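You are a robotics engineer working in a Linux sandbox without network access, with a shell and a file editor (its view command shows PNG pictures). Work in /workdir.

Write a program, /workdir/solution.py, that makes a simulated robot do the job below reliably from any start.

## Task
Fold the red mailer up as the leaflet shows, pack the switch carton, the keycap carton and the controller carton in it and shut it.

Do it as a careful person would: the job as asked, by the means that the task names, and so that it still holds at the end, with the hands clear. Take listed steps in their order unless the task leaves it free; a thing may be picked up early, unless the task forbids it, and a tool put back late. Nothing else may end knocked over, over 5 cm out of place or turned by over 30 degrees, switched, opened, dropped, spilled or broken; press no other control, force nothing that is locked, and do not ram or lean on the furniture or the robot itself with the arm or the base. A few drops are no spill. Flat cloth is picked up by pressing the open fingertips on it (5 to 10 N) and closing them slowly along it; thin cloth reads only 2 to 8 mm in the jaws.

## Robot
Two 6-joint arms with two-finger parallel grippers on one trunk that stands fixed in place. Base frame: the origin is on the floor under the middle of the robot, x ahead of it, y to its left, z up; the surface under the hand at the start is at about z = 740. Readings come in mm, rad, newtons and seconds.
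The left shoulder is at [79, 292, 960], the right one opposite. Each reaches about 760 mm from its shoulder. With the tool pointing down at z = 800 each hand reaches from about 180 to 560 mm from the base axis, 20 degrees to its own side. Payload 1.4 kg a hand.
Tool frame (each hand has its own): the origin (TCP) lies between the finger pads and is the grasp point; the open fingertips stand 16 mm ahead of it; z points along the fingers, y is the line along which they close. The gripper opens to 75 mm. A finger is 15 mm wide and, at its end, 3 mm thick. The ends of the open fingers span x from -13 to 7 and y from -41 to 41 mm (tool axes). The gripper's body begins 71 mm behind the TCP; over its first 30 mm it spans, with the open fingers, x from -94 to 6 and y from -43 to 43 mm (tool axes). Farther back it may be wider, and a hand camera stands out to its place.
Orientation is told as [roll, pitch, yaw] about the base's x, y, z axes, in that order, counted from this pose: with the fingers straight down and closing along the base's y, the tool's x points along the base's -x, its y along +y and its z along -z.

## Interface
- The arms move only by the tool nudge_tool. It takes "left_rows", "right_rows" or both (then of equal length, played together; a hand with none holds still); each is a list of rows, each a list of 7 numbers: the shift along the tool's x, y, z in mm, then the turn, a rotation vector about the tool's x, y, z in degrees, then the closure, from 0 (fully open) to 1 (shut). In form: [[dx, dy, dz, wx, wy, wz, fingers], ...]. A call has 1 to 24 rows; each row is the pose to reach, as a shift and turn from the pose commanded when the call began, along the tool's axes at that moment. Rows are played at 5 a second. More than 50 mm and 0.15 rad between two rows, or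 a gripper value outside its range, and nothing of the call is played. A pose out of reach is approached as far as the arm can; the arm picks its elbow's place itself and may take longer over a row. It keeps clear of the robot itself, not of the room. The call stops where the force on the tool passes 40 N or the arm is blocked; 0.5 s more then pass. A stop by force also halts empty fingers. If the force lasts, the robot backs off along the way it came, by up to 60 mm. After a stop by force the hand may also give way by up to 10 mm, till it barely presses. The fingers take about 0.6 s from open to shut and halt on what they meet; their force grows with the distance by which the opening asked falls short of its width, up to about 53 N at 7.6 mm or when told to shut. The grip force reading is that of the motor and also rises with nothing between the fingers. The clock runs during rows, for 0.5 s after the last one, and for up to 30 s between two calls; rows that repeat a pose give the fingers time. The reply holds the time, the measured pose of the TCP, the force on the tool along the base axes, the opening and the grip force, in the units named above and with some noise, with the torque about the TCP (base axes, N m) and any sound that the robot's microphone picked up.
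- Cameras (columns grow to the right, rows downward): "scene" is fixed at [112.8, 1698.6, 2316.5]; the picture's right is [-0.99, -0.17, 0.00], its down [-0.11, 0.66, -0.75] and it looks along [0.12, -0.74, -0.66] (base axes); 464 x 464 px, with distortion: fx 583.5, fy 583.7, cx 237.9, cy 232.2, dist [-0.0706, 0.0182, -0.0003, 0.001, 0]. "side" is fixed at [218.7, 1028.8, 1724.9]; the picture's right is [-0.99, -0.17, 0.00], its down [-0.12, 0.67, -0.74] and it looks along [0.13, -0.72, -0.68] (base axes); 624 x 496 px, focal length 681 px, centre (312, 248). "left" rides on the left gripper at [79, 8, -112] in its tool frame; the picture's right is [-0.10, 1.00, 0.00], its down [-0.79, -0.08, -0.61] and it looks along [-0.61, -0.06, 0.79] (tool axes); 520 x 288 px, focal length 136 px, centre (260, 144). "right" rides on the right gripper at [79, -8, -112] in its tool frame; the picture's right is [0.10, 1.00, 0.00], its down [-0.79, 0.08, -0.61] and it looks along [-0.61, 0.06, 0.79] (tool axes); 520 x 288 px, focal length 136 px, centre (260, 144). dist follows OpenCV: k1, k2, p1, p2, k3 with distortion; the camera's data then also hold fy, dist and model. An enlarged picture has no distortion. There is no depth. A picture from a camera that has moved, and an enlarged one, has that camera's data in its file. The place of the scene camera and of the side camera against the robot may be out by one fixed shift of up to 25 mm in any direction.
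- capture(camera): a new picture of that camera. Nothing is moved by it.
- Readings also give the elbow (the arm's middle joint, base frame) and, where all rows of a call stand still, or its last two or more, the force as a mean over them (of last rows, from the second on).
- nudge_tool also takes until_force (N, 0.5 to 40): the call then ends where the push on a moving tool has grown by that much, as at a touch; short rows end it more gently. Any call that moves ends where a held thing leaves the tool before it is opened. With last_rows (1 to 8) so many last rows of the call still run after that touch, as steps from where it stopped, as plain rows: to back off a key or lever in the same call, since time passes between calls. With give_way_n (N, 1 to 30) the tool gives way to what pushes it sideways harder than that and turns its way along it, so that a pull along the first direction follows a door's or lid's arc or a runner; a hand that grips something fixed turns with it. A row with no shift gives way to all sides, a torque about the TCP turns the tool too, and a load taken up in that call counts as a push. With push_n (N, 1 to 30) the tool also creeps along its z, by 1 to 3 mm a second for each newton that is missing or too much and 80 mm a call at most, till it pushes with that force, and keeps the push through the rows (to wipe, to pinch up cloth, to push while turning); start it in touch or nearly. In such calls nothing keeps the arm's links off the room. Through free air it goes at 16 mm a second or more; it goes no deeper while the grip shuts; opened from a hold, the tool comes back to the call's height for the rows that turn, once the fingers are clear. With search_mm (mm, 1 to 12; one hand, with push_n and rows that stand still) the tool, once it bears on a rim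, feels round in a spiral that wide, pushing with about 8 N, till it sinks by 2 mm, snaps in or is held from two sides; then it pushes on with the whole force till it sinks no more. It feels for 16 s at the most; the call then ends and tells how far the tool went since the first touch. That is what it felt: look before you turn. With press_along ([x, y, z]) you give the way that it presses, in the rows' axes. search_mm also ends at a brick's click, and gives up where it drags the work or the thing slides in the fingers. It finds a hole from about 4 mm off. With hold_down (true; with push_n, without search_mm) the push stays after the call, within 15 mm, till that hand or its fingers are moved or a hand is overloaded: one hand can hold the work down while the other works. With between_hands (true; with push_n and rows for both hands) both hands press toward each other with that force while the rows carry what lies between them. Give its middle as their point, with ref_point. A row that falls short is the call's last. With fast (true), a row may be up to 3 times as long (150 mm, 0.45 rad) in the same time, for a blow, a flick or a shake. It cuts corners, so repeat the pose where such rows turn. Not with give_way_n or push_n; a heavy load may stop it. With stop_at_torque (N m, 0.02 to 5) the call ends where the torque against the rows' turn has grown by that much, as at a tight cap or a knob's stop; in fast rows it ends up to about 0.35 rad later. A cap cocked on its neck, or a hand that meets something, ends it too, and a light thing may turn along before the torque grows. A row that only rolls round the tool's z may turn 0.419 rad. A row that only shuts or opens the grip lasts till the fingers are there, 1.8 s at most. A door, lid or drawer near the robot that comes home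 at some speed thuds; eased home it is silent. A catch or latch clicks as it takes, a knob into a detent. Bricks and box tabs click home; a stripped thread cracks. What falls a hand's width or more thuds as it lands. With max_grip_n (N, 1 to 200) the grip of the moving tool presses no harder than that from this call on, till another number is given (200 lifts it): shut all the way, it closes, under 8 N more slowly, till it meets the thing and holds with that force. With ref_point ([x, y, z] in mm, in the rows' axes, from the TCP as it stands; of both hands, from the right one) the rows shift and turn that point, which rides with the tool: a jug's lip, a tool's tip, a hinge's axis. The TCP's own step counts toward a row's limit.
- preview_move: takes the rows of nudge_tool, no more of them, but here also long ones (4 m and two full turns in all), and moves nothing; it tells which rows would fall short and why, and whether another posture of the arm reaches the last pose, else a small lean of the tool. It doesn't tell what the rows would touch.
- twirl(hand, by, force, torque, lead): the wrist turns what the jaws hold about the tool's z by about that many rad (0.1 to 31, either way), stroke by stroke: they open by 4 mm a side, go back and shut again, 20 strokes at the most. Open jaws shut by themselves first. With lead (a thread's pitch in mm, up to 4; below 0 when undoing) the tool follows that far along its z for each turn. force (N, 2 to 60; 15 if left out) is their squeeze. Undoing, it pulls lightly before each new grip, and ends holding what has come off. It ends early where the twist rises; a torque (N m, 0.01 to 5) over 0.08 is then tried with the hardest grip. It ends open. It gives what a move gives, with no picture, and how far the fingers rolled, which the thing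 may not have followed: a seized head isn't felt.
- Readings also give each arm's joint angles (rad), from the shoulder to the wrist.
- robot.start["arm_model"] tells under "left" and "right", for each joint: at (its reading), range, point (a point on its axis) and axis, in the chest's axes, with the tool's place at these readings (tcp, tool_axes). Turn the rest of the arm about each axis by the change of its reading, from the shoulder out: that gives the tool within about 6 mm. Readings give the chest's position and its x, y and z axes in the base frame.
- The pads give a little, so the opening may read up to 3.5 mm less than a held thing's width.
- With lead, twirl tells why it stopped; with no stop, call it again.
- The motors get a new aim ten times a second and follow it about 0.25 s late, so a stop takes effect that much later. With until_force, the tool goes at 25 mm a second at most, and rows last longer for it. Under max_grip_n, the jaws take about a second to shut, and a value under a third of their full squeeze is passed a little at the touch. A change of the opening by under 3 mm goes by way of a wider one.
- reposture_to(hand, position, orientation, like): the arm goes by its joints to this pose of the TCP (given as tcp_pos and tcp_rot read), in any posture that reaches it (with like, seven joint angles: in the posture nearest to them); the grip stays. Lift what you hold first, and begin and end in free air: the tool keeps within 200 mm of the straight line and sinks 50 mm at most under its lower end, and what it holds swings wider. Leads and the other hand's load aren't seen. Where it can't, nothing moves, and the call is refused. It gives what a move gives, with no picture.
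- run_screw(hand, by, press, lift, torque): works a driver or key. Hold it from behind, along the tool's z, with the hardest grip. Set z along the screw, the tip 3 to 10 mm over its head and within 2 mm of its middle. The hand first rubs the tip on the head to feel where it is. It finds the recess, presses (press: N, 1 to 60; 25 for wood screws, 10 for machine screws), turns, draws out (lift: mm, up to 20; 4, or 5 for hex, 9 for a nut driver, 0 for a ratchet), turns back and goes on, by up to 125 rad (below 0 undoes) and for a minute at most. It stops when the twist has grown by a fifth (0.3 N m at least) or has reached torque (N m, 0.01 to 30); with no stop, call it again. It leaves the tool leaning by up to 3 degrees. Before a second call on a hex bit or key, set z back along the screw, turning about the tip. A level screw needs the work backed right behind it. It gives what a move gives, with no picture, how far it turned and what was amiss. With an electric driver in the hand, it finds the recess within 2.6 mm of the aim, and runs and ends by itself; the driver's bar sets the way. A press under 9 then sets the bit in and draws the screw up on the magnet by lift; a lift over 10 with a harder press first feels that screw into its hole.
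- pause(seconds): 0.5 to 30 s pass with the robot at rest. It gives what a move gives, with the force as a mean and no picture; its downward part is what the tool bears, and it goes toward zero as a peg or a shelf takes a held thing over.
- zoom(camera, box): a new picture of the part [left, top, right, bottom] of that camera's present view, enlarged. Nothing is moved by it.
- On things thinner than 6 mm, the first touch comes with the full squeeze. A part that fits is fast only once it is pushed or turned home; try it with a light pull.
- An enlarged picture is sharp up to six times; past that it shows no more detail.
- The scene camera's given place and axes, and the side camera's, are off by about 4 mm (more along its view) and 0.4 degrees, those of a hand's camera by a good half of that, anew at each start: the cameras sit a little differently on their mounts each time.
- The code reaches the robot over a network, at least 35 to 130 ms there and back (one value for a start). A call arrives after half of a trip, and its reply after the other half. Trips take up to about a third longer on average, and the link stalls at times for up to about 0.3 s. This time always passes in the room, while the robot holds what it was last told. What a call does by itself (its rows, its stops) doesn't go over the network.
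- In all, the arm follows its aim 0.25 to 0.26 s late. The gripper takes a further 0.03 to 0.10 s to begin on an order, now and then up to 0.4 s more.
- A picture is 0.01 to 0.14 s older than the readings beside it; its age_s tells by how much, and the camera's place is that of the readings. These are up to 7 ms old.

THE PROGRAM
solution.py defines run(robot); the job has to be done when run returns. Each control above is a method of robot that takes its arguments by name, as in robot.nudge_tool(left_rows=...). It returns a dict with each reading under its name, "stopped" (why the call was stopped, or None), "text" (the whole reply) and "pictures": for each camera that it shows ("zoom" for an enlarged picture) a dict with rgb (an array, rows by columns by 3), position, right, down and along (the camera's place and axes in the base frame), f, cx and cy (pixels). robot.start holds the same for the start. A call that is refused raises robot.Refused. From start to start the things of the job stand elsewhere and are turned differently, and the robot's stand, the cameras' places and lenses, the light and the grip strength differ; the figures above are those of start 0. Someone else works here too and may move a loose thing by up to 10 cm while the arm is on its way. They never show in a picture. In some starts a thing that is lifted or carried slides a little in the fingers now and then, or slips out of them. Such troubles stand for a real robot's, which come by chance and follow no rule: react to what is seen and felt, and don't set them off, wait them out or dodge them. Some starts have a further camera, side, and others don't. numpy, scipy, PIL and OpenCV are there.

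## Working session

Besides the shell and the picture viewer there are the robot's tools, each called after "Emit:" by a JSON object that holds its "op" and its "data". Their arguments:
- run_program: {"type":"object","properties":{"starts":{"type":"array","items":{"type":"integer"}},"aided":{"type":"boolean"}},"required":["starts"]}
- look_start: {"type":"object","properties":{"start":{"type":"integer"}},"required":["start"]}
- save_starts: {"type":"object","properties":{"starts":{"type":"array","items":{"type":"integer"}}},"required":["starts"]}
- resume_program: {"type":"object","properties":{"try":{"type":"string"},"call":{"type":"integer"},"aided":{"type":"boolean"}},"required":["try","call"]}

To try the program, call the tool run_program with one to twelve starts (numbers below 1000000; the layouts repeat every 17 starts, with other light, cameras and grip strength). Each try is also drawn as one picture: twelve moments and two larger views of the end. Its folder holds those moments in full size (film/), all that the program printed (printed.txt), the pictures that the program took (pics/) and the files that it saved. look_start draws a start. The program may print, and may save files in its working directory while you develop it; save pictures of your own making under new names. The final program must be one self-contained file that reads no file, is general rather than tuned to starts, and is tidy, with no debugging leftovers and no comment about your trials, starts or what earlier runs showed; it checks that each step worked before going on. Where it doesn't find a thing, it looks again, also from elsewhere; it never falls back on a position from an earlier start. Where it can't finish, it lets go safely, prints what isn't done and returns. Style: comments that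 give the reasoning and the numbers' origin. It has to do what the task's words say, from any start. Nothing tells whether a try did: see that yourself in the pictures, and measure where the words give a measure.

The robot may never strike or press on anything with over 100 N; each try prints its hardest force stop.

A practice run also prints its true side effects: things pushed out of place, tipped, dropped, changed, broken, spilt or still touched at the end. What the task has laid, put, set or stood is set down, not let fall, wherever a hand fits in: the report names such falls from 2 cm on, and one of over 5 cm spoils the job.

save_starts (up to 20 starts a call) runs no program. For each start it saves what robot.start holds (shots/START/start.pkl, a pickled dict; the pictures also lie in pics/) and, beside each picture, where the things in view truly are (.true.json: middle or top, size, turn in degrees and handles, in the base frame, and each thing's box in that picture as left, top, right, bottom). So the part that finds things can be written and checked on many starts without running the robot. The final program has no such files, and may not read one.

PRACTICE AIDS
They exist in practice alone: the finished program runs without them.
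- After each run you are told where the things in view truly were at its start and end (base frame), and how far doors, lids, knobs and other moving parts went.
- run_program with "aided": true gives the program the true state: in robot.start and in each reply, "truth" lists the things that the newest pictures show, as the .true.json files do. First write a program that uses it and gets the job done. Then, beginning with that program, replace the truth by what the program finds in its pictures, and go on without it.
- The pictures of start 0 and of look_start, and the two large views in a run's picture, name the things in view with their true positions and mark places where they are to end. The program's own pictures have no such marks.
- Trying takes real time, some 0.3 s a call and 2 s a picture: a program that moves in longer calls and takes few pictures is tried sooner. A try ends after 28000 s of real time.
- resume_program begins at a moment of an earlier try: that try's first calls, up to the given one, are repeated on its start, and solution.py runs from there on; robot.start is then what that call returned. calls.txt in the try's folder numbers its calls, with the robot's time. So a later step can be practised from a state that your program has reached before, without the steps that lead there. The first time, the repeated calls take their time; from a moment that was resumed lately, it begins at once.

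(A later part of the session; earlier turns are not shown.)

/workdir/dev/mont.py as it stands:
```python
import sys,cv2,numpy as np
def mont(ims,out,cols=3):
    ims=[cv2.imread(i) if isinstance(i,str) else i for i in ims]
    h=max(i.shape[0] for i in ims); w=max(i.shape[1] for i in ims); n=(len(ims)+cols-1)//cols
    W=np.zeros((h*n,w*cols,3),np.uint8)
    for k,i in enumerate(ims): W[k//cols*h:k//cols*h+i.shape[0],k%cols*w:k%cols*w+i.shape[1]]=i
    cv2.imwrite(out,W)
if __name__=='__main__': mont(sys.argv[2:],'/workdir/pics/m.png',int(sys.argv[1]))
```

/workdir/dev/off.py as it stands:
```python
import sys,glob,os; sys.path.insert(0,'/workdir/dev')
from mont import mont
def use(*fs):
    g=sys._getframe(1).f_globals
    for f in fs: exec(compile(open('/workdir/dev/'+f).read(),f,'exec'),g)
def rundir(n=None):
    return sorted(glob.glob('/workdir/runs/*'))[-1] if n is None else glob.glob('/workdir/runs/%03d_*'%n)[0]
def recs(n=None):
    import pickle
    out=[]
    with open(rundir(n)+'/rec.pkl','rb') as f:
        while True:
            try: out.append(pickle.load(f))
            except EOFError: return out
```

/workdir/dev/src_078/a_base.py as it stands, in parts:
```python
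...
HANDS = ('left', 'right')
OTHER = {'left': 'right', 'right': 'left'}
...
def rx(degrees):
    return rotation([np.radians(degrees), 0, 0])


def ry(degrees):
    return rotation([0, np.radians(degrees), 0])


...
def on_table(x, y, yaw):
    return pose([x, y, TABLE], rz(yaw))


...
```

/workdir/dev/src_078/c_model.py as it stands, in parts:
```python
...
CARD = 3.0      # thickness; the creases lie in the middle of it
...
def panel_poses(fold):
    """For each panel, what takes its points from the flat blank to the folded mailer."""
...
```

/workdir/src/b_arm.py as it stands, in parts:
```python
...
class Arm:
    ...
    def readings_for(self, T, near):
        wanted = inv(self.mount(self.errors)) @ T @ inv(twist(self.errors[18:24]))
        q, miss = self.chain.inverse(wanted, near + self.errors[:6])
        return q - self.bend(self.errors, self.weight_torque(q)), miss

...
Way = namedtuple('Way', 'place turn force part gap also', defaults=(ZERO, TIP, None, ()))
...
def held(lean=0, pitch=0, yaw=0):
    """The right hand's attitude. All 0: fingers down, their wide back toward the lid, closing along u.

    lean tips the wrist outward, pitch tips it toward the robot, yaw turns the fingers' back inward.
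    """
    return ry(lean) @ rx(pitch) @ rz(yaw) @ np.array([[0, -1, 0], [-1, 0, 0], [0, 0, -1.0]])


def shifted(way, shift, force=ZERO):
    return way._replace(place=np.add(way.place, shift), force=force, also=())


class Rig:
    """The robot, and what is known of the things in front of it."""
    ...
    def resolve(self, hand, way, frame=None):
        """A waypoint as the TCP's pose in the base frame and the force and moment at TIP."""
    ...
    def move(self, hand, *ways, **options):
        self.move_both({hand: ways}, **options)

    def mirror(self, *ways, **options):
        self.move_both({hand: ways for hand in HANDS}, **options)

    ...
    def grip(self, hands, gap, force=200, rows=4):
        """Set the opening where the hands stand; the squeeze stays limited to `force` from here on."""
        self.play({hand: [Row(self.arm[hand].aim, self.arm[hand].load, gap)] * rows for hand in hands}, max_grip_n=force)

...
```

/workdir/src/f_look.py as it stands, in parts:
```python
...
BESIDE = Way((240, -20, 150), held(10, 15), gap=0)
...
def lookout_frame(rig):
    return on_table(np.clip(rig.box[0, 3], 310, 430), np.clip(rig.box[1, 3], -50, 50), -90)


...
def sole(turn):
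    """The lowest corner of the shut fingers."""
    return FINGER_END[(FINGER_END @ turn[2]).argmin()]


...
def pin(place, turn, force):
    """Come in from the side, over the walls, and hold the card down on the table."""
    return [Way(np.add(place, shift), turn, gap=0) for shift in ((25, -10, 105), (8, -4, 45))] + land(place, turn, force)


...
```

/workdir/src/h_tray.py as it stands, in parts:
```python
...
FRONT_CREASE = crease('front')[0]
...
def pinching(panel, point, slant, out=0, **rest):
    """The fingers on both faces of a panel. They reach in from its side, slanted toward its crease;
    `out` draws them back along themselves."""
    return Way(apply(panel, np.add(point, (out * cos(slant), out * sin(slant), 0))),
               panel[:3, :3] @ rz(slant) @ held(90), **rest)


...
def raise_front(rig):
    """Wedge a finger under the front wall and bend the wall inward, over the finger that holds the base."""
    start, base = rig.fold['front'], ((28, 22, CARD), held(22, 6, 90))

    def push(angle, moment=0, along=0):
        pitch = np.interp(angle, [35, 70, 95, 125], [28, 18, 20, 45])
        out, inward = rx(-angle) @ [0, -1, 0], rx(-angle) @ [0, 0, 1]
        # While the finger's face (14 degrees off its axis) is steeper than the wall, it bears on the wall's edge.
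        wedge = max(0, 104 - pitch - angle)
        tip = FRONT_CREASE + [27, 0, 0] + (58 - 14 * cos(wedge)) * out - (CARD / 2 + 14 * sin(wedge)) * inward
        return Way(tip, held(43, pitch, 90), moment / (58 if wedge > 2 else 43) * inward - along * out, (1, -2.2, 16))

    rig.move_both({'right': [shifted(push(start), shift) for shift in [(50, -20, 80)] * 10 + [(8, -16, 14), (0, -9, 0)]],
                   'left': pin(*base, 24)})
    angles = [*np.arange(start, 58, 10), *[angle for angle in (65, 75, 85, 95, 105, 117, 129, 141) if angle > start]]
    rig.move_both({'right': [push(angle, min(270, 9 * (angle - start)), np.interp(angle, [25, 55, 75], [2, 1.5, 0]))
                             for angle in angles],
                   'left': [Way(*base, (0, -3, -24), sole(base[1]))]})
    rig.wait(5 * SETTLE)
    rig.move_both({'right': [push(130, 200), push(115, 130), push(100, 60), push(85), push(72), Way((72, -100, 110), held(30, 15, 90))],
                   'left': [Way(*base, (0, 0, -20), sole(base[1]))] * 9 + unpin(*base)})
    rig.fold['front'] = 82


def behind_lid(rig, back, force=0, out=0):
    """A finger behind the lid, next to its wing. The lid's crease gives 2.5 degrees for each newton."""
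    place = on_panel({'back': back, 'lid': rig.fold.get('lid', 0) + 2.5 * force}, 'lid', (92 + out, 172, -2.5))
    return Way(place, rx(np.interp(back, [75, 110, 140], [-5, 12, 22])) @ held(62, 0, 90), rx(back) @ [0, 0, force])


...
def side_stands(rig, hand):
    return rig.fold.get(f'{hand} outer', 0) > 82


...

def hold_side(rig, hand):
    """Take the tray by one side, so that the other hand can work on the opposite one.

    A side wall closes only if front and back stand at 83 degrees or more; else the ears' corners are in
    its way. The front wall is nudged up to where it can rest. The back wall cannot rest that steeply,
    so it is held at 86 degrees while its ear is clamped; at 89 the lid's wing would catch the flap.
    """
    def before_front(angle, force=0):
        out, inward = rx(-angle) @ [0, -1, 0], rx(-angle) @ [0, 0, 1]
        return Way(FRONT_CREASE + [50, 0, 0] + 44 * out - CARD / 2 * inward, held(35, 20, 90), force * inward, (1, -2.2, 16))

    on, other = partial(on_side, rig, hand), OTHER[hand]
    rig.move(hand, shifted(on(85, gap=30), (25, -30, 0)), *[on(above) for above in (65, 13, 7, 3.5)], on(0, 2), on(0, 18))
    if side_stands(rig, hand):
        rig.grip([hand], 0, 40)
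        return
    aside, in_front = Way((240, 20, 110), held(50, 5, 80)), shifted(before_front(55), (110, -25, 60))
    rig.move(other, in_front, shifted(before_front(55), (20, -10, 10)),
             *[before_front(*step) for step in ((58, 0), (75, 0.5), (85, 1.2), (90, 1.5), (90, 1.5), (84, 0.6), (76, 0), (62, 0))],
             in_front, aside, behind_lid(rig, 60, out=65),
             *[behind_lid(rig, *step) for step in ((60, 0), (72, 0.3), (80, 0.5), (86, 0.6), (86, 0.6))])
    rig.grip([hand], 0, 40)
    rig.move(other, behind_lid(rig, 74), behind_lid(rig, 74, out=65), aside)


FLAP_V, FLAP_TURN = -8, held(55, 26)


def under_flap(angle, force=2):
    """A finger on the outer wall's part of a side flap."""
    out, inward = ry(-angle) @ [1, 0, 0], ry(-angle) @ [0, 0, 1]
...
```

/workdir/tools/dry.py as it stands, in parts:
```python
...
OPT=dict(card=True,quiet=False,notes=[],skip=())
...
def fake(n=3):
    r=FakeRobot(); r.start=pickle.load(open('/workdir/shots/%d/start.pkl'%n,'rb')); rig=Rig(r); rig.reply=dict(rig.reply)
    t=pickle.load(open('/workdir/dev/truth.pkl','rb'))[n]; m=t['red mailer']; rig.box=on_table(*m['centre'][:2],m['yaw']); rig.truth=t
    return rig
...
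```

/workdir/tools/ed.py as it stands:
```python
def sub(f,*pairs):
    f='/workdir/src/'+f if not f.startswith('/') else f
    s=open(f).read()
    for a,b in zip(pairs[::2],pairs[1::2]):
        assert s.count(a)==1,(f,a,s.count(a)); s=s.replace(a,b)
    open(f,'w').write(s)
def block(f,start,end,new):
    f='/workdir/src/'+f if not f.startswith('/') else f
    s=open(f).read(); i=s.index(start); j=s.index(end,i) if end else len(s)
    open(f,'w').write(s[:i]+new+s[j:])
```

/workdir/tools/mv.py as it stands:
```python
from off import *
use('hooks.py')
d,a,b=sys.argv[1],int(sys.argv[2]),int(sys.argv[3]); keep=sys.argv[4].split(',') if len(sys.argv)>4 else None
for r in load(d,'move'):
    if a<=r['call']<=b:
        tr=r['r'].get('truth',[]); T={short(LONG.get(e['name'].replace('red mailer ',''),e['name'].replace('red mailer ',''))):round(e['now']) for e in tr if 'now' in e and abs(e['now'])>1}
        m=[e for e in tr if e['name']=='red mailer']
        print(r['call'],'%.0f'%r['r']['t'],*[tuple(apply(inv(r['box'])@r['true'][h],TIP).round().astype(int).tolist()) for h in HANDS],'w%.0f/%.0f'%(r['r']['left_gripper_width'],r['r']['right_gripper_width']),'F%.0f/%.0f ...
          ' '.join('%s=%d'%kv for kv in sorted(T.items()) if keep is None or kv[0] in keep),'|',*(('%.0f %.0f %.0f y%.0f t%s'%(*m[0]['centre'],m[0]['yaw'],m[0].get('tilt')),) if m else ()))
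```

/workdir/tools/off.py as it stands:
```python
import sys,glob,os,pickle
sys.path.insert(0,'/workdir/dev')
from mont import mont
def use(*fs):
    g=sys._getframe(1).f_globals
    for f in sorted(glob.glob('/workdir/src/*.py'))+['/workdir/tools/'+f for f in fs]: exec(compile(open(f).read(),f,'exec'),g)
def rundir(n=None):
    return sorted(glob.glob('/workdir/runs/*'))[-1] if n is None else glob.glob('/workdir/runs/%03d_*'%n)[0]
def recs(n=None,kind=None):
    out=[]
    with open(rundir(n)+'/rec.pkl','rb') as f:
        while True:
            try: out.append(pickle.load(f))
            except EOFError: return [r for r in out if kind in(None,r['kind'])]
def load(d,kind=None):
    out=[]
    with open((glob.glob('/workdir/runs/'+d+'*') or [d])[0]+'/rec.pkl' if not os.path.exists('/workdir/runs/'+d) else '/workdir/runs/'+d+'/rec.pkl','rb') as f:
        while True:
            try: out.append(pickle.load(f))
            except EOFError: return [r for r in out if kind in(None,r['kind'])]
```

```bash
cd /workdir; K=front,back,ro,rt,ri,rfe,rbe,lbe,lfe,rw; for a in "3 173 190" "5 174 192" "6 181 199" "10 173 191" "3 209 224"; do set -- $a; echo "## $a"; python3 tools/mv.py 082_start$1 $2 $3 $K 2>&1 | sed 's/, /,/g' | cut -c1-200; done
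```

```text
## 3 173 190
173 359 (-97,10,3) (239,-16,149) w31/0 F20/-0 back=70 front=79 lbe=82 lfe=87 rw=6 | 427 1 741 y-91 t0
174 365 (-97,11,3) (49,-66,43) w31/0 F20/0 back=70 front=84 lbe=82 lfe=87 rbe=83 rfe=88 | 427 1 741 y-91 t0
175 370 (-97,11,4) (92,59,121) w31/0 F20/-1 back=90 front=84 lbe=82 lfe=87 rbe=83 rw=6 | 427 1 741 y-91 t0
176 372 (-93,12,4) (92,59,121) w2/0 F19/0 back=90 front=84 lbe=88 lfe=88 rbe=83 rw=8 | 428 2 742 y-90 t0
177 374 (-94,12,4) (241,20,110) w2/0 F21/-0 back=90 front=84 lbe=88 lfe=87 | 428 2 742 y-90 t0
178 378 (-94,15,7) (245,-9,15) w2/0 F7/0 back=90 front=84 lbe=88 lfe=87 | 429 3 754 y-90 t7
179 379 (-94,16,7) (194,-10,9) w2/0 F6/-1 back=90 front=84 lbe=88 lfe=87 | 429 3 754 y-90 t7
180 381 (-91,11,4) (190,-10,18) w2/0 F18/-1 back=90 front=84 lbe=89 lfe=88 ri=7 ro=12 rt=7 | 429 2 741 y-90 t0
181 383 (-93,11,3) (105,-8,38) w2/0 F20/-2 lbe=89 lfe=88 rbe=88 rfe=88 ri=-4 ro=73 rt=-4 rw=5 | 430 3 741 y-90 t0
182 388 (-116,17,3) (80,-1,62) w3/42 F20/18 lbe=92 lfe=95 rbe=105 rfe=96 ro=91 rt=89 rw=4 | 437 28 741 y-89 t0
183 390 (-116,18,3) (76,2,62) w3/31 F20/26 lbe=92 lfe=95 rbe=103 rfe=96 ro=91 rt=90 rw=4 | 437 28 741 y-89 t0
184 392 (-116,17,3) (63,6,63) w3/0 F20/21 lbe=92 lfe=95 rbe=89 rfe=95 ro=88 rt=92 rw=4 | 437 28 741 y-89 t0
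185 392 (-115,18,3) (62,6,62) w3/0 F19/21 lbe=92 lfe=95 rbe=90 rfe=98 ro=90 rt=91 rw=4 | 437 28 741 y-89 t0
186 394 (-115,18,3) (64,4,57) w3/0 F19/32 lbe=92 lfe=94 rbe=90 rfe=99 ro=90 rt=91 rw=4 | 437 28 741 y-89 t0
187 395 (-114,27,9) (59,9,66) w3/0 F2/3 lbe=92 lfe=94 rbe=90 rfe=90 ri=2 ro=90 rt=85 rw=4 | 442 26 743 y-89 t1
188 397 (-117,24,9) (59,9,66) w32/0 F0/2 lbe=82 lfe=87 rbe=89 rfe=89 ri=3 ro=90 rt=82 rw=4 | 441 25 741 y-89 t0
189 398 (-108,-30,67) (59,9,66) w32/0 F-1/4 front=84 lbe=82 lfe=87 rbe=89 rfe=89 ri=3 ro=90 rt=82 rw=4 | 441 25 741 y-89 t0
190 400 (-109,-30,66) (59,9,66) w32/0 F0/4 front=84 lbe=82 lfe=87 rbe=89 rfe=89 ri=3 ro=89 rt=82 rw=4 | 441 25 741 y-89 t0
## 5 174 192
174 360 (-96,10,4) (240,-15,150) w30/0 F20/0 back=70 front=79 lbe=80 lfe=85 rw=6 | 434 1 741 y-92 t0
175 366 (-96,11,3) (49,-67,45) w30/0 F19/-2 back=70 front=84 lbe=80 lfe=85 rbe=82 rfe=89 | 434 1 741 y-92 t0
176 371 (-97,11,3) (91,56,122) w30/0 F19/-1 back=89 front=84 lbe=80 lfe=85 rbe=82 rw=6 | 434 1 741 y-92 t0
177 373 (-95,10,3) (91,56,122) w2/0 F18/-0 back=89 front=84 lbe=86 lfe=86 rbe=82 rw=9 | 436 0 742 y-91 t0
178 375 (-95,10,3) (239,18,110) w2/0 F21/0 back=89 front=84 lbe=86 lfe=86 rw=5 | 436 0 742 y-91 t0
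179 379 (-95,14,7) (243,-10,16) w2/0 F6/1 back=89 front=84 lbe=86 lfe=85 | 437 1 753 y-90 t7
180 380 (-96,14,7) (194,-9,9) w2/0 F6/1 back=89 front=84 lbe=86 lfe=85 | 437 1 754 y-90 t7
181 382 (-93,10,4) (190,-9,19) w3/0 F18/-1 back=89 front=84 lbe=87 lfe=86 ri=7 ro=12 rt=8 | 437 0 741 y-90 t0
182 384 (-95,11,4) (105,-7,40) w3/0 F20/-3 lbe=87 lfe=87 rbe=88 rfe=89 ri=-5 ro=74 rt=-5 rw=5 | 438 2 741 y-90 t0
183 389 (-123,17,3) (92,-15,34) w4/42 F19/6 back=90 lbe=90 lfe=94 rbe=90 rfe=91 ri=6 ro=90 rt=13 | 446 33 741 y-90 t0
184 391 (-123,17,3) (95,-12,19) w4/31 F20/8 back=90 lbe=90 lfe=94 rbe=94 rfe=92 ri=6 ro=91 rt=15 | 446 33 741 y-90 t0
185 392 (-123,17,3) (92,-4,16) w4/0 F20/2 back=90 lbe=90 lfe=94 rbe=90 rfe=90 ri=7 ro=90 rt=11 | 446 33 741 y-90 t0
186 393 (-123,17,3) (96,-5,16) w4/0 F18/4 back=90 lbe=90 lfe=94 rbe=90 rfe=90 ri=10 ro=90 rt=14 | 446 33 741 y-90 t0
187 395 (-123,17,3) (103,-18,2) w4/0 F18/10 back=90 lbe=90 lfe=94 rbe=90 rfe=90 ri=6 ro=90 rt=12 | 446 33 741 y-90 t0
188 396 (-123,17,3) (103,-22,0) w4/0 F19/20 back=90 lbe=90 lfe=94 rbe=90 rfe=90 ri=7 ro=90 rt=14 | 446 33 741 y-90 t0
189 397 (-123,17,3) (102,-21,-1) w4/0 F18/21 back=90 lbe=90 lfe=94 rbe=90 rfe=91 ri=10 ro=90 rt=31 | 446 33 741 y-90 t0
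190 401 (-123,17,3) (130,-51,109) w4/26 F20/-1 back=90 front=83 lbe=90 lfe=94 rfe=89 ri=2 rt=12 | 446 33 741 y-90 t0
191 404 (-119,-13,92) (130,-51,110) w26/26 F-0/0 front=83 lbe=81 lfe=85 rfe=89 ri=2 ro=48 rt=12 | 447 11 741 y-89 t0
192 406 (-239,-30,149) (241,-13,150) w0/0 F0/1 lbe=81 lfe=85 rfe=89 ri=2 ro=48 rt=12 rw=3 | 447 11 741 y-89 t0
## 6 181 199
181 369 (-94,10,4) (239,-15,150) w30/0 F22/2 back=69 front=79 lbe=81 lfe=86 rw=6 | 427 3 741 y-91 t0
182 375 (-95,10,4) (49,-67,43) w30/0 F21/-2 back=69 front=84 lbe=81 lfe=86 rbe=81 rfe=89 | 427 3 741 y-91 t0
183 379 (-95,10,3) (92,57,120) w30/0 F21/0 back=91 front=84 lbe=81 lfe=86 rbe=81 rw=6 | 427 3 741 y-91 t0
184 382 (-93,11,4) (92,57,119) w2/0 F19/1 back=90 front=84 lbe=87 lfe=86 rbe=81 rw=8 | 428 3 742 y-90 t0
185 384 (-93,11,4) (239,20,109) w2/0 F21/-0 back=91 front=84 lbe=87 lfe=86 | 428 3 742 y-90 t0
186 388 (-94,16,7) (243,-10,14) w2/0 F8/0 back=90 front=84 lbe=87 lfe=86 | 429 4 754 y-90 t8
187 389 (-94,16,8) (195,-10,8) w2/0 F7/-2 back=90 front=84 lbe=87 lfe=86 | 429 4 754 y-90 t8
188 391 (-91,10,4) (190,-10,19) w2/0 F20/-1 back=90 front=84 lbe=88 lfe=87 ri=7 ro=12 rt=8 | 429 3 741 y-90 t0
189 393 (-98,13,4) (99,-1,58) w3/0 F20/4 lbe=88 lfe=88 rbe=89 rfe=89 ri=-10 ro=79 rt=-12 rw=5 | 433 11 741 y-89 t0
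190 398 (-117,18,4) (93,-8,38) w4/42 F20/8 lbe=91 lfe=95 rbe=93 rfe=92 ri=8 ro=91 rt=17 rw=3 | 437 33 741 y-90 t0
191 400 (-117,18,4) (93,-2,27) w4/31 F21/10 back=91 lbe=91 lfe=95 rbe=95 rfe=92 ri=4 ro=91 rt=24 | 437 33 741 y-90 t0
192 402 (-117,18,4) (90,0,17) w4/0 F21/-0 back=91 lbe=91 lfe=95 rbe=90 rfe=90 ri=6 ro=90 rt=18 | 437 33 741 y-90 t0
193 402 (-117,18,4) (94,-1,18) w4/0 F20/2 back=91 lbe=91 lfe=95 rbe=90 rfe=90 ri=9 ro=90 rt=23 | 437 33 741 y-90 t0
194 404 (-117,18,4) (101,-16,3) w4/0 F20/11 back=91 lbe=91 lfe=95 rbe=90 rfe=90 ri=8 ro=90 rt=25 | 437 33 741 y-90 t0
195 405 (-117,18,4) (101,-17,2) w4/0 F19/22 back=91 lbe=91 lfe=95 rbe=90 rfe=90 ri=8 ro=90 rt=28 | 437 33 741 y-90 t0
196 406 (-117,18,4) (101,-17,2) w4/0 F20/21 back=91 lbe=91 lfe=95 rbe=90 rfe=91 ri=8 ro=90 rt=48 | 437 33 741 y-90 t0
197 410 (-117,18,4) (130,-50,111) w4/26 F21/0 back=91 front=83 lbe=91 lfe=95 rfe=89 ri=2 rt=21 | 437 33 741 y-90 t0
198 412 (-119,-13,90) (130,-50,111) w26/26 F-1/1 front=83 lbe=81 lfe=86 rfe=88 ri=1 ro=48 rt=21 | 437 13 741 y-90 t0
199 414 (-241,-25,150) (238,-17,150) w0/0 F1/1 lbe=81 lfe=86 rfe=88 ri=1 ro=48 rt=21 rw=3 | 437 13 741 y-90 t0
## 10 173 191
173 344 (-94,8,0) (240,-23,150) w30/0 F18/-1 back=70 front=78 lbe=81 lfe=85 | 427 -9 741 y-92 t0
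174 349 (-94,9,0) (50,-66,44) w30/0 F18/-2 back=70 front=83 lbe=81 lfe=85 rbe=81 rfe=88 | 427 -9 741 y-92 t0
175 354 (-95,9,0) (94,55,114) w30/0 F17/-1 back=89 front=83 lbe=81 lfe=85 rbe=81 rw=12 | 427 -9 741 y-92 t0
176 356 (-94,8,0) (94,57,116) w2/0 F17/-2 back=90 front=83 lbe=89 lfe=89 rbe=81 rw=6 | 427 -5 742 y-92 t0
177 358 (-94,8,0) (240,20,108) w2/0 F18/-2 back=90 front=83 lbe=89 lfe=89 | 427 -5 741 y-92 t0
178 363 (-96,14,6) (247,-10,15) w2/0 F5/-0 back=90 front=83 lbe=89 lfe=88 | 427 -4 753 y-91 t7
179 364 (-96,14,6) (195,-8,9) w2/0 F5/1 back=90 front=83 lbe=89 lfe=88 | 427 -4 753 y-91 t7
180 365 (-92,8,1) (192,-9,18) w2/0 F18/-1 back=90 front=82 lbe=90 lfe=89 ri=5 ro=10 rt=6 | 427 -5 741 y-91 t0
181 367 (-99,9,1) (102,-7,43) w2/0 F18/-1 lbe=90 lfe=90 rbe=88 rfe=88 ri=2 ro=67 rt=3 rw=5 | 430 3 741 y-91 t0
182 372 (-99,9,1) (63,-5,37) w2/43 F18/3 front=83 lbe=90 lfe=90 rbe=90 rfe=90 ri=40 ro=90 rt=88 rw=4 | 429 3 741 y-91 t0
183 373 (-99,9,1) (68,0,21) w2/32 F18/3 front=83 lbe=90 lfe=90 rbe=90 rfe=90 ri=63 ro=90 rt=89 | 429 3 741 y-91 t0
184 375 (-99,9,1) (79,0,20) w2/9 F18/1 lbe=90 lfe=90 rbe=90 rfe=90 ri=112 ro=90 rt=68 rw=2 | 429 2 741 y-91 t0
185 376 (-99,9,1) (78,0,20) w2/9 F17/1 lbe=90 lfe=90 rbe=90 rfe=90 ri=110 ro=90 rt=70 rw=2 | 430 2 741 y-91 t0
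186 377 (-99,9,1) (80,-1,20) w2/9 F17/15 lbe=90 lfe=90 rbe=90 rfe=90 ri=110 ro=90 rt=70 rw=2 | 430 2 741 y-91 t0
187 378 (-98,10,1) (81,-4,18) w2/9 F16/27 lbe=90 lfe=90 rbe=90 rfe=90 ri=109 ro=90 rt=71 rw=2 | 430 2 741 y-91 t0
188 379 (-98,10,1) (80,-3,14) w2/11 F19/25 front=83 lbe=90 lfe=90 rbe=90 rfe=90 ri=100 ro=90 rt=80 | 430 2 741 y-91 t0
189 383 (-97,9,1) (130,-49,111) w2/25 F18/-0 back=90 front=83 lbe=90 lfe=90 rfe=89 rt=76 rw=2 | 429 1 741 y-91 t0
190 386 (-118,-12,90) (130,-49,110) w26/25 F0/-0 lbe=81 lfe=85 rfe=89 ri=103 ro=90 rt=76 rw=2 | 431 -2 741 y-91 t0
191 388 (-239,-20,149) (242,-25,148) w0/0 F1/-1 lbe=81 lfe=85 rfe=89 ri=103 ro=90 rt=76 rw=2 | 431 -2 741 y-91 t0
## 3 209 224
209 430 (-96,10,3) (241,-10,150) w30/0 F23/-1 back=76 front=84 lbe=82 lfe=87 ri=1 rt=52 | 416 3 741 y-91 t0
210 436 (-96,11,4) (50,-67,43) w30/0 F21/-1 back=76 front=84 lbe=82 lfe=87 rfe=88 ri=1 ro=49 rt=52 | 416 3 741 y-91 t0
211 441 (-96,11,4) (92,62,121) w30/0 F20/-2 back=89 lbe=82 lfe=87 rbe=85 ri=1 rt=52 rw=7 | 416 3 741 y-91 t0
212 443 (-93,11,4) (92,62,121) w2/0 F18/-0 back=89 lbe=88 lfe=88 rbe=85 ri=1 rt=52 rw=7 | 416 3 743 y-91 t1
213 445 (-93,11,3) (240,21,110) w2/0 F21/-1 back=89 front=84 lbe=88 lfe=88 ri=1 rt=52 | 417 2 742 y-91 t0
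214 449 (-93,15,6) (244,-8,15) w2/0 F7/0 back=89 front=84 lbe=88 lfe=87 ro=48 rt=52 | 417 3 754 y-91 t8
215 450 (-93,15,6) (193,-9,8) w2/0 F6/2 back=89 front=84 lbe=88 lfe=87 rfe=88 ro=48 rt=52 | 417 3 754 y-91 t8
216 452 (-91,11,4) (189,-9,20) w2/0 F20/-0 back=89 front=84 lbe=89 lfe=88 ri=1 ro=48 rt=52 | 417 2 741 y-91 t0
217 454 (-92,10,3) (97,-11,45) w2/0 F19/0 lbe=89 lfe=88 rbe=90 rfe=90 ro=90 rt=51 rw=7 | 417 2 741 y-91 t0
218 459 (-92,11,3) (74,-9,35) w2/40 F20/1 front=84 lbe=89 lfe=89 rbe=90 rfe=90 ri=39 ro=90 rt=93 rw=7 | 417 3 741 y-91 t0
219 461 (-92,11,4) (79,-3,15) w2/32 F20/2 front=85 lbe=89 lfe=89 rbe=90 rfe=90 ri=60 ro=90 rt=94 | 417 3 741 y-91 t0
220 462 (-92,11,3) (90,-3,16) w2/9 F19/1 front=85 lbe=89 lfe=89 rbe=90 rfe=90 ri=111 ro=90 rt=69 | 418 3 741 y-91 t0
221 464 (-92,11,3) (89,-2,17) w2/10 F20/0 front=85 lbe=89 lfe=89 rbe=90 rfe=90 ri=107 ro=90 rt=73 | 418 3 741 y-91 t0
222 465 (-92,11,3) (90,-6,8) w2/10 F19/8 front=85 lbe=89 lfe=89 rbe=90 rfe=90 ri=100 ro=90 rt=80 | 418 3 741 y-91 t0
223 473 (-92,12,3) (130,-50,110) w2/26 F21/0 back=90 front=85 lbe=89 lfe=89 rfe=89 rt=80 rw=4 | 418 3 741 y-91 t0
224 476 (-119,-12,91) (130,-51,109) w26/26 F0/-1 lbe=82 lfe=87 rfe=89 ri=99 ro=90 rt=80 rw=4 | 419 4 741 y-91 t0
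```

```bash
cd /workdir; K=front,back,lid; for a in "8 121 127" "3 115 120" "10 115 120" "6 123 128"; do set -- $a; echo "## $a"; python3 tools/mv.py 082_start$1 $2 $3 $K 2>&1 | sed 's/, /,/g' | cut -c1-200; done; cat tools/off.py; ls runs/082_start8/film
```

```text
## 8 121 127
121 202 (-26,19,1) (62,-123,66) w0/0 F11/1 back=68 front=25 | 443 1 741 y-90 t0
122 203 (-29,15,-4) (25,-112,10) w0/0 F22/2 back=68 front=25 | 443 1 741 y-90 t0
123 208 (-20,26,6) (22,-18,39) w0/0 F1/-1 back=68 front=105 | 469 5 742 y-88 t0
124 209 (-23,22,4) (24,-19,37) w0/0 F2/0 back=68 front=74 | 487 5 741 y-85 t0
125 210 (-55,7,70) (24,-20,35) w0/0 F-1/0 back=68 front=72 | 488 5 742 y-85 t0
126 212 (-54,7,69) (29,-24,27) w0/0 F-0/1 back=68 front=69 | 488 5 741 y-85 t0
127 213 (-54,7,69) (68,-79,70) w0/0 F-0/-3 back=68 front=69 | 488 5 741 y-85 t0
## 3 115 120
115 209 (-26,21,4) (62,-123,67) w0/0 F13/2 back=69 front=25 | 426 2 741 y-91 t0
116 210 (-28,16,0) (24,-113,10) w0/0 F25/2 back=69 front=25 | 426 2 741 y-91 t0
117 214 (-28,15,0) (29,-20,31) w0/0 F25/11 back=69 front=140 | 426 2 741 y-91 t0
119 240 (-54,12,108) (72,-100,112) w0/0 F-1/-0 back=69 front=84 | 427 2 741 y-91 t0
120 244 (-241,-30,149) (241,-16,149) w0/0 F-0/0  | 427 2 741 y-91 t0
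## 10 115 120
115 197 (-26,21,4) (62,-124,67) w0/0 F12/0 back=69 front=27 | 426 -10 741 y-92 t0
116 198 (-27,15,-2) (25,-112,10) w0/0 F22/1 back=69 front=27 | 426 -10 741 y-92 t0
117 202 (-25,13,-2) (26,-16,37) w0/0 F24/7 back=69 front=138 | 427 -10 741 y-92 t0
119 227 (-55,11,108) (72,-100,111) w0/0 F-2/0 back=69 front=83 | 427 -10 741 y-92 t0
120 231 (-240,-18,150) (240,-21,150) w0/0 F-0/-1  | 427 -10 741 y-92 t0
## 6 123 128
123 219 (-24,22,6) (63,-124,67) w0/0 F11/1 back=69 front=26 | 427 4 741 y-91 t0
124 220 (-28,18,2) (26,-113,10) w0/0 F24/1 back=69 front=26 | 427 4 741 y-91 t0
125 224 (-26,16,1) (28,-21,32) w0/0 F24/11 back=69 front=140 | 427 4 741 y-91 t0
127 249 (-53,12,107) (72,-100,111) w0/0 F-0/0 back=69 front=84 | 427 4 741 y-91 t0
128 253 (-239,-27,149) (241,-15,149) w0/0 F-0/-1  | 427 4 741 y-91 t0
import sys,glob,os,pickle
sys.path.insert(0,'/workdir/dev')
from mont import mont
def use(*fs):
    g=sys._getframe(1).f_globals
    for f in sorted(glob.glob('/workdir/src/*.py'))+['/workdir/tools/'+f for f in fs]: exec(compile(open(f).read(),f,'exec'),g)
def rundir(n=None):
    return sorted(glob.glob('/workdir/runs/*'))[-1] if n is None else glob.glob('/workdir/runs/%03d_*'%n)[0]
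def recs(n=None,kind=None):
    out=[]
    with open(rundir(n)+'/rec.pkl','rb') as f:
        while True:
            try: out.append(pickle.load(f))
            except EOFError: return [r for r in out if kind in(None,r['kind'])]
def load(d,kind=None):
    out=[]
    with open((glob.glob('/workdir/runs/'+d+'*') or [d])[0]+'/rec.pkl' if not os.path.exists('/workdir/runs/'+d) else '/workdir/runs/'+d+'/rec.pkl','rb') as f:
        while True:
            try: out.append(pickle.load(f))
            except EOFError: return [r for r in out if kind in(None,r['kind'])]
00_0s.png
01_25s.png
02_49s.png
03_84s.png
04_108s.png
05_137s.png
06_178s.png
07_230s.png
08_290s.png
09_408s.png
10_504s.png
11_606s.png
```

```bash
cd /workdir/tools; cat > e1.py <<'E'
from ed import *
# --- tray
sub('h_tray.py',"'left': pin(*base, 24)})","'left': pin(*base, 21)})","(0, -3, -24), sole(base[1]))]})","(0, -2, -21), sole(base[1]))]})",
 "[Way(*base, (0, 0, -20), sole(base[1]))] * 9","[Way(*base, (0, 0, -19), sole(base[1]))] * 9")
block('h_tray.py','def hold_side','FLAP_V, FLAP_TURN','''def hold_side(rig, hand):
    """Take the tray by one side, so that the other hand can work on the opposite one.

    A side wall closes only if front and back stand at 83 degrees or more; else the ears' corners are in
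    its way. The front wall is nudged up to where it can rest. The back wall cannot rest that steeply,
    so it is held upright while its ear is clamped. The lid's wing is then brushed back, out of the flap's way.
    """
    def before_front(angle, force=0):
        out, inward = rx(-angle) @ [0, -1, 0], rx(-angle) @ [0, 0, 1]
        return Way(FRONT_CREASE + [50, 0, 0] + 44 * out - CARD / 2 * inward, held(35, 20, 90), force * inward, (1, -2.2, 16))

    def before_wing(v, force=0, out=0):
        return Way((114 + out, v, 120 + out / 2), rx(15) @ held(62, 0, 90), (0, force, 0))

    on, other = partial(on_side, rig, hand), OTHER[hand]
    rig.move(hand, shifted(on(85, gap=30), (25, -30, 0)), *[on(above) for above in (65, 13, 7, 3.5)], on(0, 2), on(0, 18))
    if side_stands(rig, hand):
        rig.grip([hand], 0, 40)
        return
    aside, in_front = Way((240, 20, 110), held(50, 5, 80)), shifted(before_front(55), (110, -25, 60))
    rig.move(other, in_front, shifted(before_front(55), (20, -10, 10)),
             *[before_front(*step) for step in ((58, 0), (75, 0.5), (85, 1.2), (90, 1.5), (90, 1.5), (84, 0.6), (76, 0), (62, 0))],
             in_front, aside, behind_lid(rig, 60, out=65),
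             *[behind_lid(rig, *step) for step in ((60, 0), (72, 0.3), (80, 0.5), (85, 0.6), (85, 0.6))])
    rig.grip([hand], 0, 40)
    rig.move(other, behind_lid(rig, 76), behind_lid(rig, 76, out=65), before_wing(25, out=45), before_wing(25),
             before_wing(45, 0.3), *[before_wing(61, 0.7)] * 2, before_wing(45), before_wing(35, out=60))


''')
E
python3 e1.py; cat > t14.py <<'E'
from dry import *
rig=fake(3); OPT['cartons']=False
Rig.width=lambda s,h:s.arm[h].gap if s.arm[h].gap else 30
def lk(): rig.mirror(BESIDE,frame=lookout_frame(rig))
def do(f,*a):
    t=rig.reply['t']; print('==',f.__name__,*a)
    try: f(rig,*a)
    except Trouble as e: print('   TROUBLE',e)
    lk()
rig.box=on_table(425,0,-90); rig.fold={'front':25,'back':68,'right wing':5}; lk(); do(raise_front); rig.fold['front']=69; do(raise_front)
rig.fold={'front':77,'back':71,'right wing':5,**{f'{h} {e} ear':84 for h in HANDS for e in('front','back')}}
do(roll_side,'right'); do(roll_side,'left'); F=dict(rig.fold,back=89,lid=-2)
OPT['skip']=('fin','hands')
for x in (395,410,425,440):
    print('#####',x); rig.box=on_table(x,0,-90); rig.fold=dict(F); do(fold_tuck); do(fold_wings); do(lead_wings_in); do(shut_lid)
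E
python3 t14.py
```

```text
== raise_front
   raise_front:104 [15 rows] r.fin-front 1@0
== raise_front
   raise_front:104 [11 rows] r.fin-front -1@9
   raise_front:108 [18 rows] r.fin-front -1@0
== roll_side right
   hold_side:184 [44 rows] r.fin-front -1@19, r.fin-rw -1@40
   hold_side:188 [4 rows] l.fin-lfe -1@0, l.fin-lbe -1@0
   hold_side:189 [15 rows] r.fin-rw -1@0
   raise_flap:208 [20 rows] l.fin-lfe -1@0, l.fin-lbe -1@0
   raise_flap:211 [4 rows] l.fin-lfe -1@1, l.fin-lbe -1@1
   roll_side:233 [20 rows] r.fin-rfe -0@19
   roll_side:237 [4 rows] r.fin-rfe -1@1
   roll_side:238 [6 rows] r.fin-rfe -1@1
   roll_side:241 [1 rows] r.fin-rfe -1@0
   roll_side:241 [3 rows] r.fin-rfe -1@0
   roll_side:241 [3 rows] r.fin-rfe -1@0
   roll_side:241 [1 rows] r.fin-rfe -1@0, hands 9@0
   roll_side:242 [14 rows] r.fin-rfe -1@0
   roll_side:243 [11 rows] l.fin-lfe -1@3, l.fin-lbe -1@3
== roll_side left
   hold_side:181 [4 rows] r.fin-ro 1@0, r.fin-rt -1@0, r.fin-ri 1@0, r.fin-rfe -1@0, r.fin-rbe -1@0
   raise_flap:208 [11 rows] r.fin-ro -1@1, r.fin-rt -1@0, r.fin-ri -1@3, r.fin-rfe -1@0, r.fin-rbe -1@0
   raise_flap:211 [4 rows] r.fin-ro -1@0, r.fin-rt -1@3, r.fin-ri -1@0, r.fin-rfe -1@1, r.fin-rbe -1@1
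   roll_side:233 [20 rows] l.fin-lfe 0@19
   roll_side:237 [4 rows] l.fin-lfe -1@1, l.fin-lbe -1@2
   roll_side:238 [6 rows] l.fin-lfe -1@1, l.fin-lbe -1@1
   roll_side:241 [1 rows] l.fin-lfe -1@0, l.fin-lbe -0@0
   roll_side:241 [3 rows] l.fin-lfe -1@0, l.fin-lbe -0@0
   roll_side:241 [3 rows] l.fin-lfe -1@1, l.fin-lbe -0@0
   roll_side:241 [1 rows] l.fin-lfe -1@0, l.fin-lbe 2@0, hands 11@0
   roll_side:242 [14 rows] l.fin-lfe -1@6, l.fin-lbe -1@4
   roll_side:243 [11 rows] r.fin-ro -0@4, r.fin-rt -1@3, r.fin-ri -1@4, r.fin-rfe -1@3, r.fin-rbe -1@3
##### 395
== fold_tuck
   UNREACHABLE right 17 [439. -57. 901.]
   TROUBLE a pose is out of reach
   lk:4 [24 rows] r.j4 0@0
== fold_wings
== lead_wings_in
== shut_lidTraceback (most recent call last):
  File "/workdir/tools/t14.py", line 15, in <module>
    print('#####',x); rig.box=on_table(x,0,-90); rig.fold=dict(F); do(fold_tuck); do(fold_wings); do(lead_wings_in); do(shut_lid)
                                                                                                                     ~~^^^^^^^^^^
  File "/workdir/tools/t14.py", line 7, in do
    try: f(rig,*a)
         ~^^^^^^^^
  File "/workdir/src/j_lid.py", line 98, in shut_lid
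    start, tuck, wall = ajar_of(rig), rig.fold['tuck'], (WALL_TOP, held(22, 12))
                                      ~~~~~~~~^^^^^^^^
KeyError: 'tuck'
```

```bash
cd /workdir/tools; cat > t15.py <<'E'
from dry import *
rig=fake(3); a=rig.arm['right']; print(np.degrees(a.chain.low).round(),np.degrees(a.chain.high).round())
for x in (400,425,445):
  rig.box=on_table(x,0,-90)
  for slant in (10,22,32,42):
    out=[]
    q=a.chain.at
    for t,lid in ((0,-2),(45,-3),(93,-8)):
        w=pinching(panel_poses({'back':89,'lid':lid,'tuck':t})['tuck'],(57,234,1.5),slant)
        q,m=a.readings_for(rig.resolve('right',w).pose,q); out.append('%s %.0f'%(np.degrees(q).round().astype(int).tolist(),m))
    print(x,slant,*out)
E
python3 t15.py
```

```text
[-148.  -88.    2.  -88.    2. -118.] [173. 118. 175.  88. 178. 118.]
400 10 [10, 28, 108, 0, 14, -43] 0 [12, 22, 134, -45, 20, -63] 0 [13, 40, 142, -89, 23, -87] 8
400 22 [13, 28, 96, 28, 24, -58] 0 [16, 13, 135, -30, 35, -68] 0 [18, 38, 149, -89, 40, -87] 27
400 32 [15, 29, 88, 41, 34, -62] 0 [21, 8, 135, -22, 48, -69] 0 [24, 36, 152, -89, 56, -87] 39
400 42 [19, 31, 80, 51, 44, -63] 0 [26, 5, 133, -14, 62, -68] 0 [31, 35, 154, -89, 73, -87] 41
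425 10 [9, 33, 100, 5, 13, -45] 0 [11, 25, 128, -41, 19, -64] 0 [12, 42, 136, -86, 22, -87] 0
425 22 [12, 34, 87, 33, 24, -60] 0 [15, 17, 129, -27, 34, -69] 0 [17, 39, 143, -89, 39, -87] 2
425 32 [15, 35, 79, 46, 34, -63] 0 [19, 13, 129, -20, 47, -70] 0 [22, 37, 147, -89, 54, -87] 13
425 42 [18, 37, 70, 56, 44, -64] 0 [24, 10, 128, -13, 60, -69] 0 [28, 36, 149, -89, 70, -87] 16
445 10 [9, 37, 93, 9, 13, -46] 0 [11, 28, 122, -38, 19, -64] 0 [11, 43, 131, -82, 21, -87] 0
445 22 [11, 38, 80, 37, 24, -61] 0 [14, 21, 124, -25, 33, -70] 0 [16, 40, 138, -85, 38, -87] 0
445 32 [14, 40, 71, 50, 34, -64] 0 [18, 16, 124, -18, 46, -71] 0 [21, 38, 142, -87, 53, -87] 0
445 42 [17, 43, 61, 60, 44, -65] 0 [23, 13, 123, -11, 59, -70] 0 [27, 37, 144, -88, 69, -87] 0
```

```bash
cd /workdir/tools; cat > t15.py <<'E'
from dry import *
rig=fake(3); a=rig.arm['right']
for x,y in ((410,0),(435,0),(435,25),(435,-25),(450,0)):
  rig.box=on_table(x,y,-90)
  for slant in (8,14,20):
    out=[]
    for lid,tilt in ((-8,0),(0,0),(-8,5),(0,5)):
      q=a.chain.at
      for t in (0,30,60,93):
        w=pinching(panel_poses({'back':89,'lid':lid,'tuck':t})['tuck'],(57,234,1.5),slant); w=w._replace(turn=ry(-tilt*t/93)@w.turn)
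        q,m=a.readings_for(rig.resolve('right',w).pose,q)
      out.append('%s %.0f'%(np.degrees(q).round().astype(int).tolist()[3:],m))
    print(x,y,slant,*out)
E
python3 t15.py
```

```text
410 0 8 [-88, 20, -86] 0 [-89, 20, -91] 41 [-66, 21, -100] 0 [-76, 21, -105] 0
410 0 14 [-89, 28, -87] 5 [-89, 29, -91] 62 [-73, 29, -97] 0 [-84, 29, -101] 0
410 0 20 [-89, 37, -87] 13 [-89, 37, -91] 85 [-78, 38, -95] 0 [-89, 38, -99] 10
435 0 8 [-83, 19, -87] 0 [-89, 20, -91] 17 [-62, 20, -101] 0 [-71, 20, -106] 0
435 0 14 [-85, 27, -87] 0 [-89, 28, -91] 36 [-69, 28, -97] 0 [-80, 28, -101] 0
435 0 20 [-87, 35, -87] 0 [-89, 36, -91] 54 [-73, 36, -95] 0 [-86, 36, -99] 0
435 25 8 [-83, 23, -86] 0 [-89, 24, -91] 12 [-64, 24, -98] 0 [-73, 24, -103] 0
435 25 14 [-84, 31, -87] 0 [-89, 32, -91] 29 [-70, 32, -96] 0 [-80, 32, -100] 0
435 25 20 [-86, 40, -87] 0 [-89, 40, -91] 46 [-73, 40, -94] 0 [-85, 41, -98] 0
435 -25 8 [-83, 15, -87] 0 [-89, 15, -91] 22 [-57, 16, -105] 0 [-67, 16, -109] 0
435 -25 14 [-85, 23, -88] 0 [-89, 23, -91] 41 [-66, 24, -100] 0 [-78, 24, -103] 0
435 -25 20 [-87, 31, -88] 0 [-89, 32, -91] 61 [-72, 32, -97] 0 [-86, 32, -100] 0
450 0 8 [-81, 19, -87] 0 [-89, 19, -91] 5 [-59, 20, -101] 0 [-68, 20, -106] 0
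450 0 14 [-82, 26, -87] 0 [-89, 27, -91] 21 [-66, 27, -98] 0 [-77, 27, -102] 0
450 0 20 [-84, 35, -87] 0 [-89, 35, -91] 38 [-71, 36, -96] 0 [-83, 36, -99] 0
```

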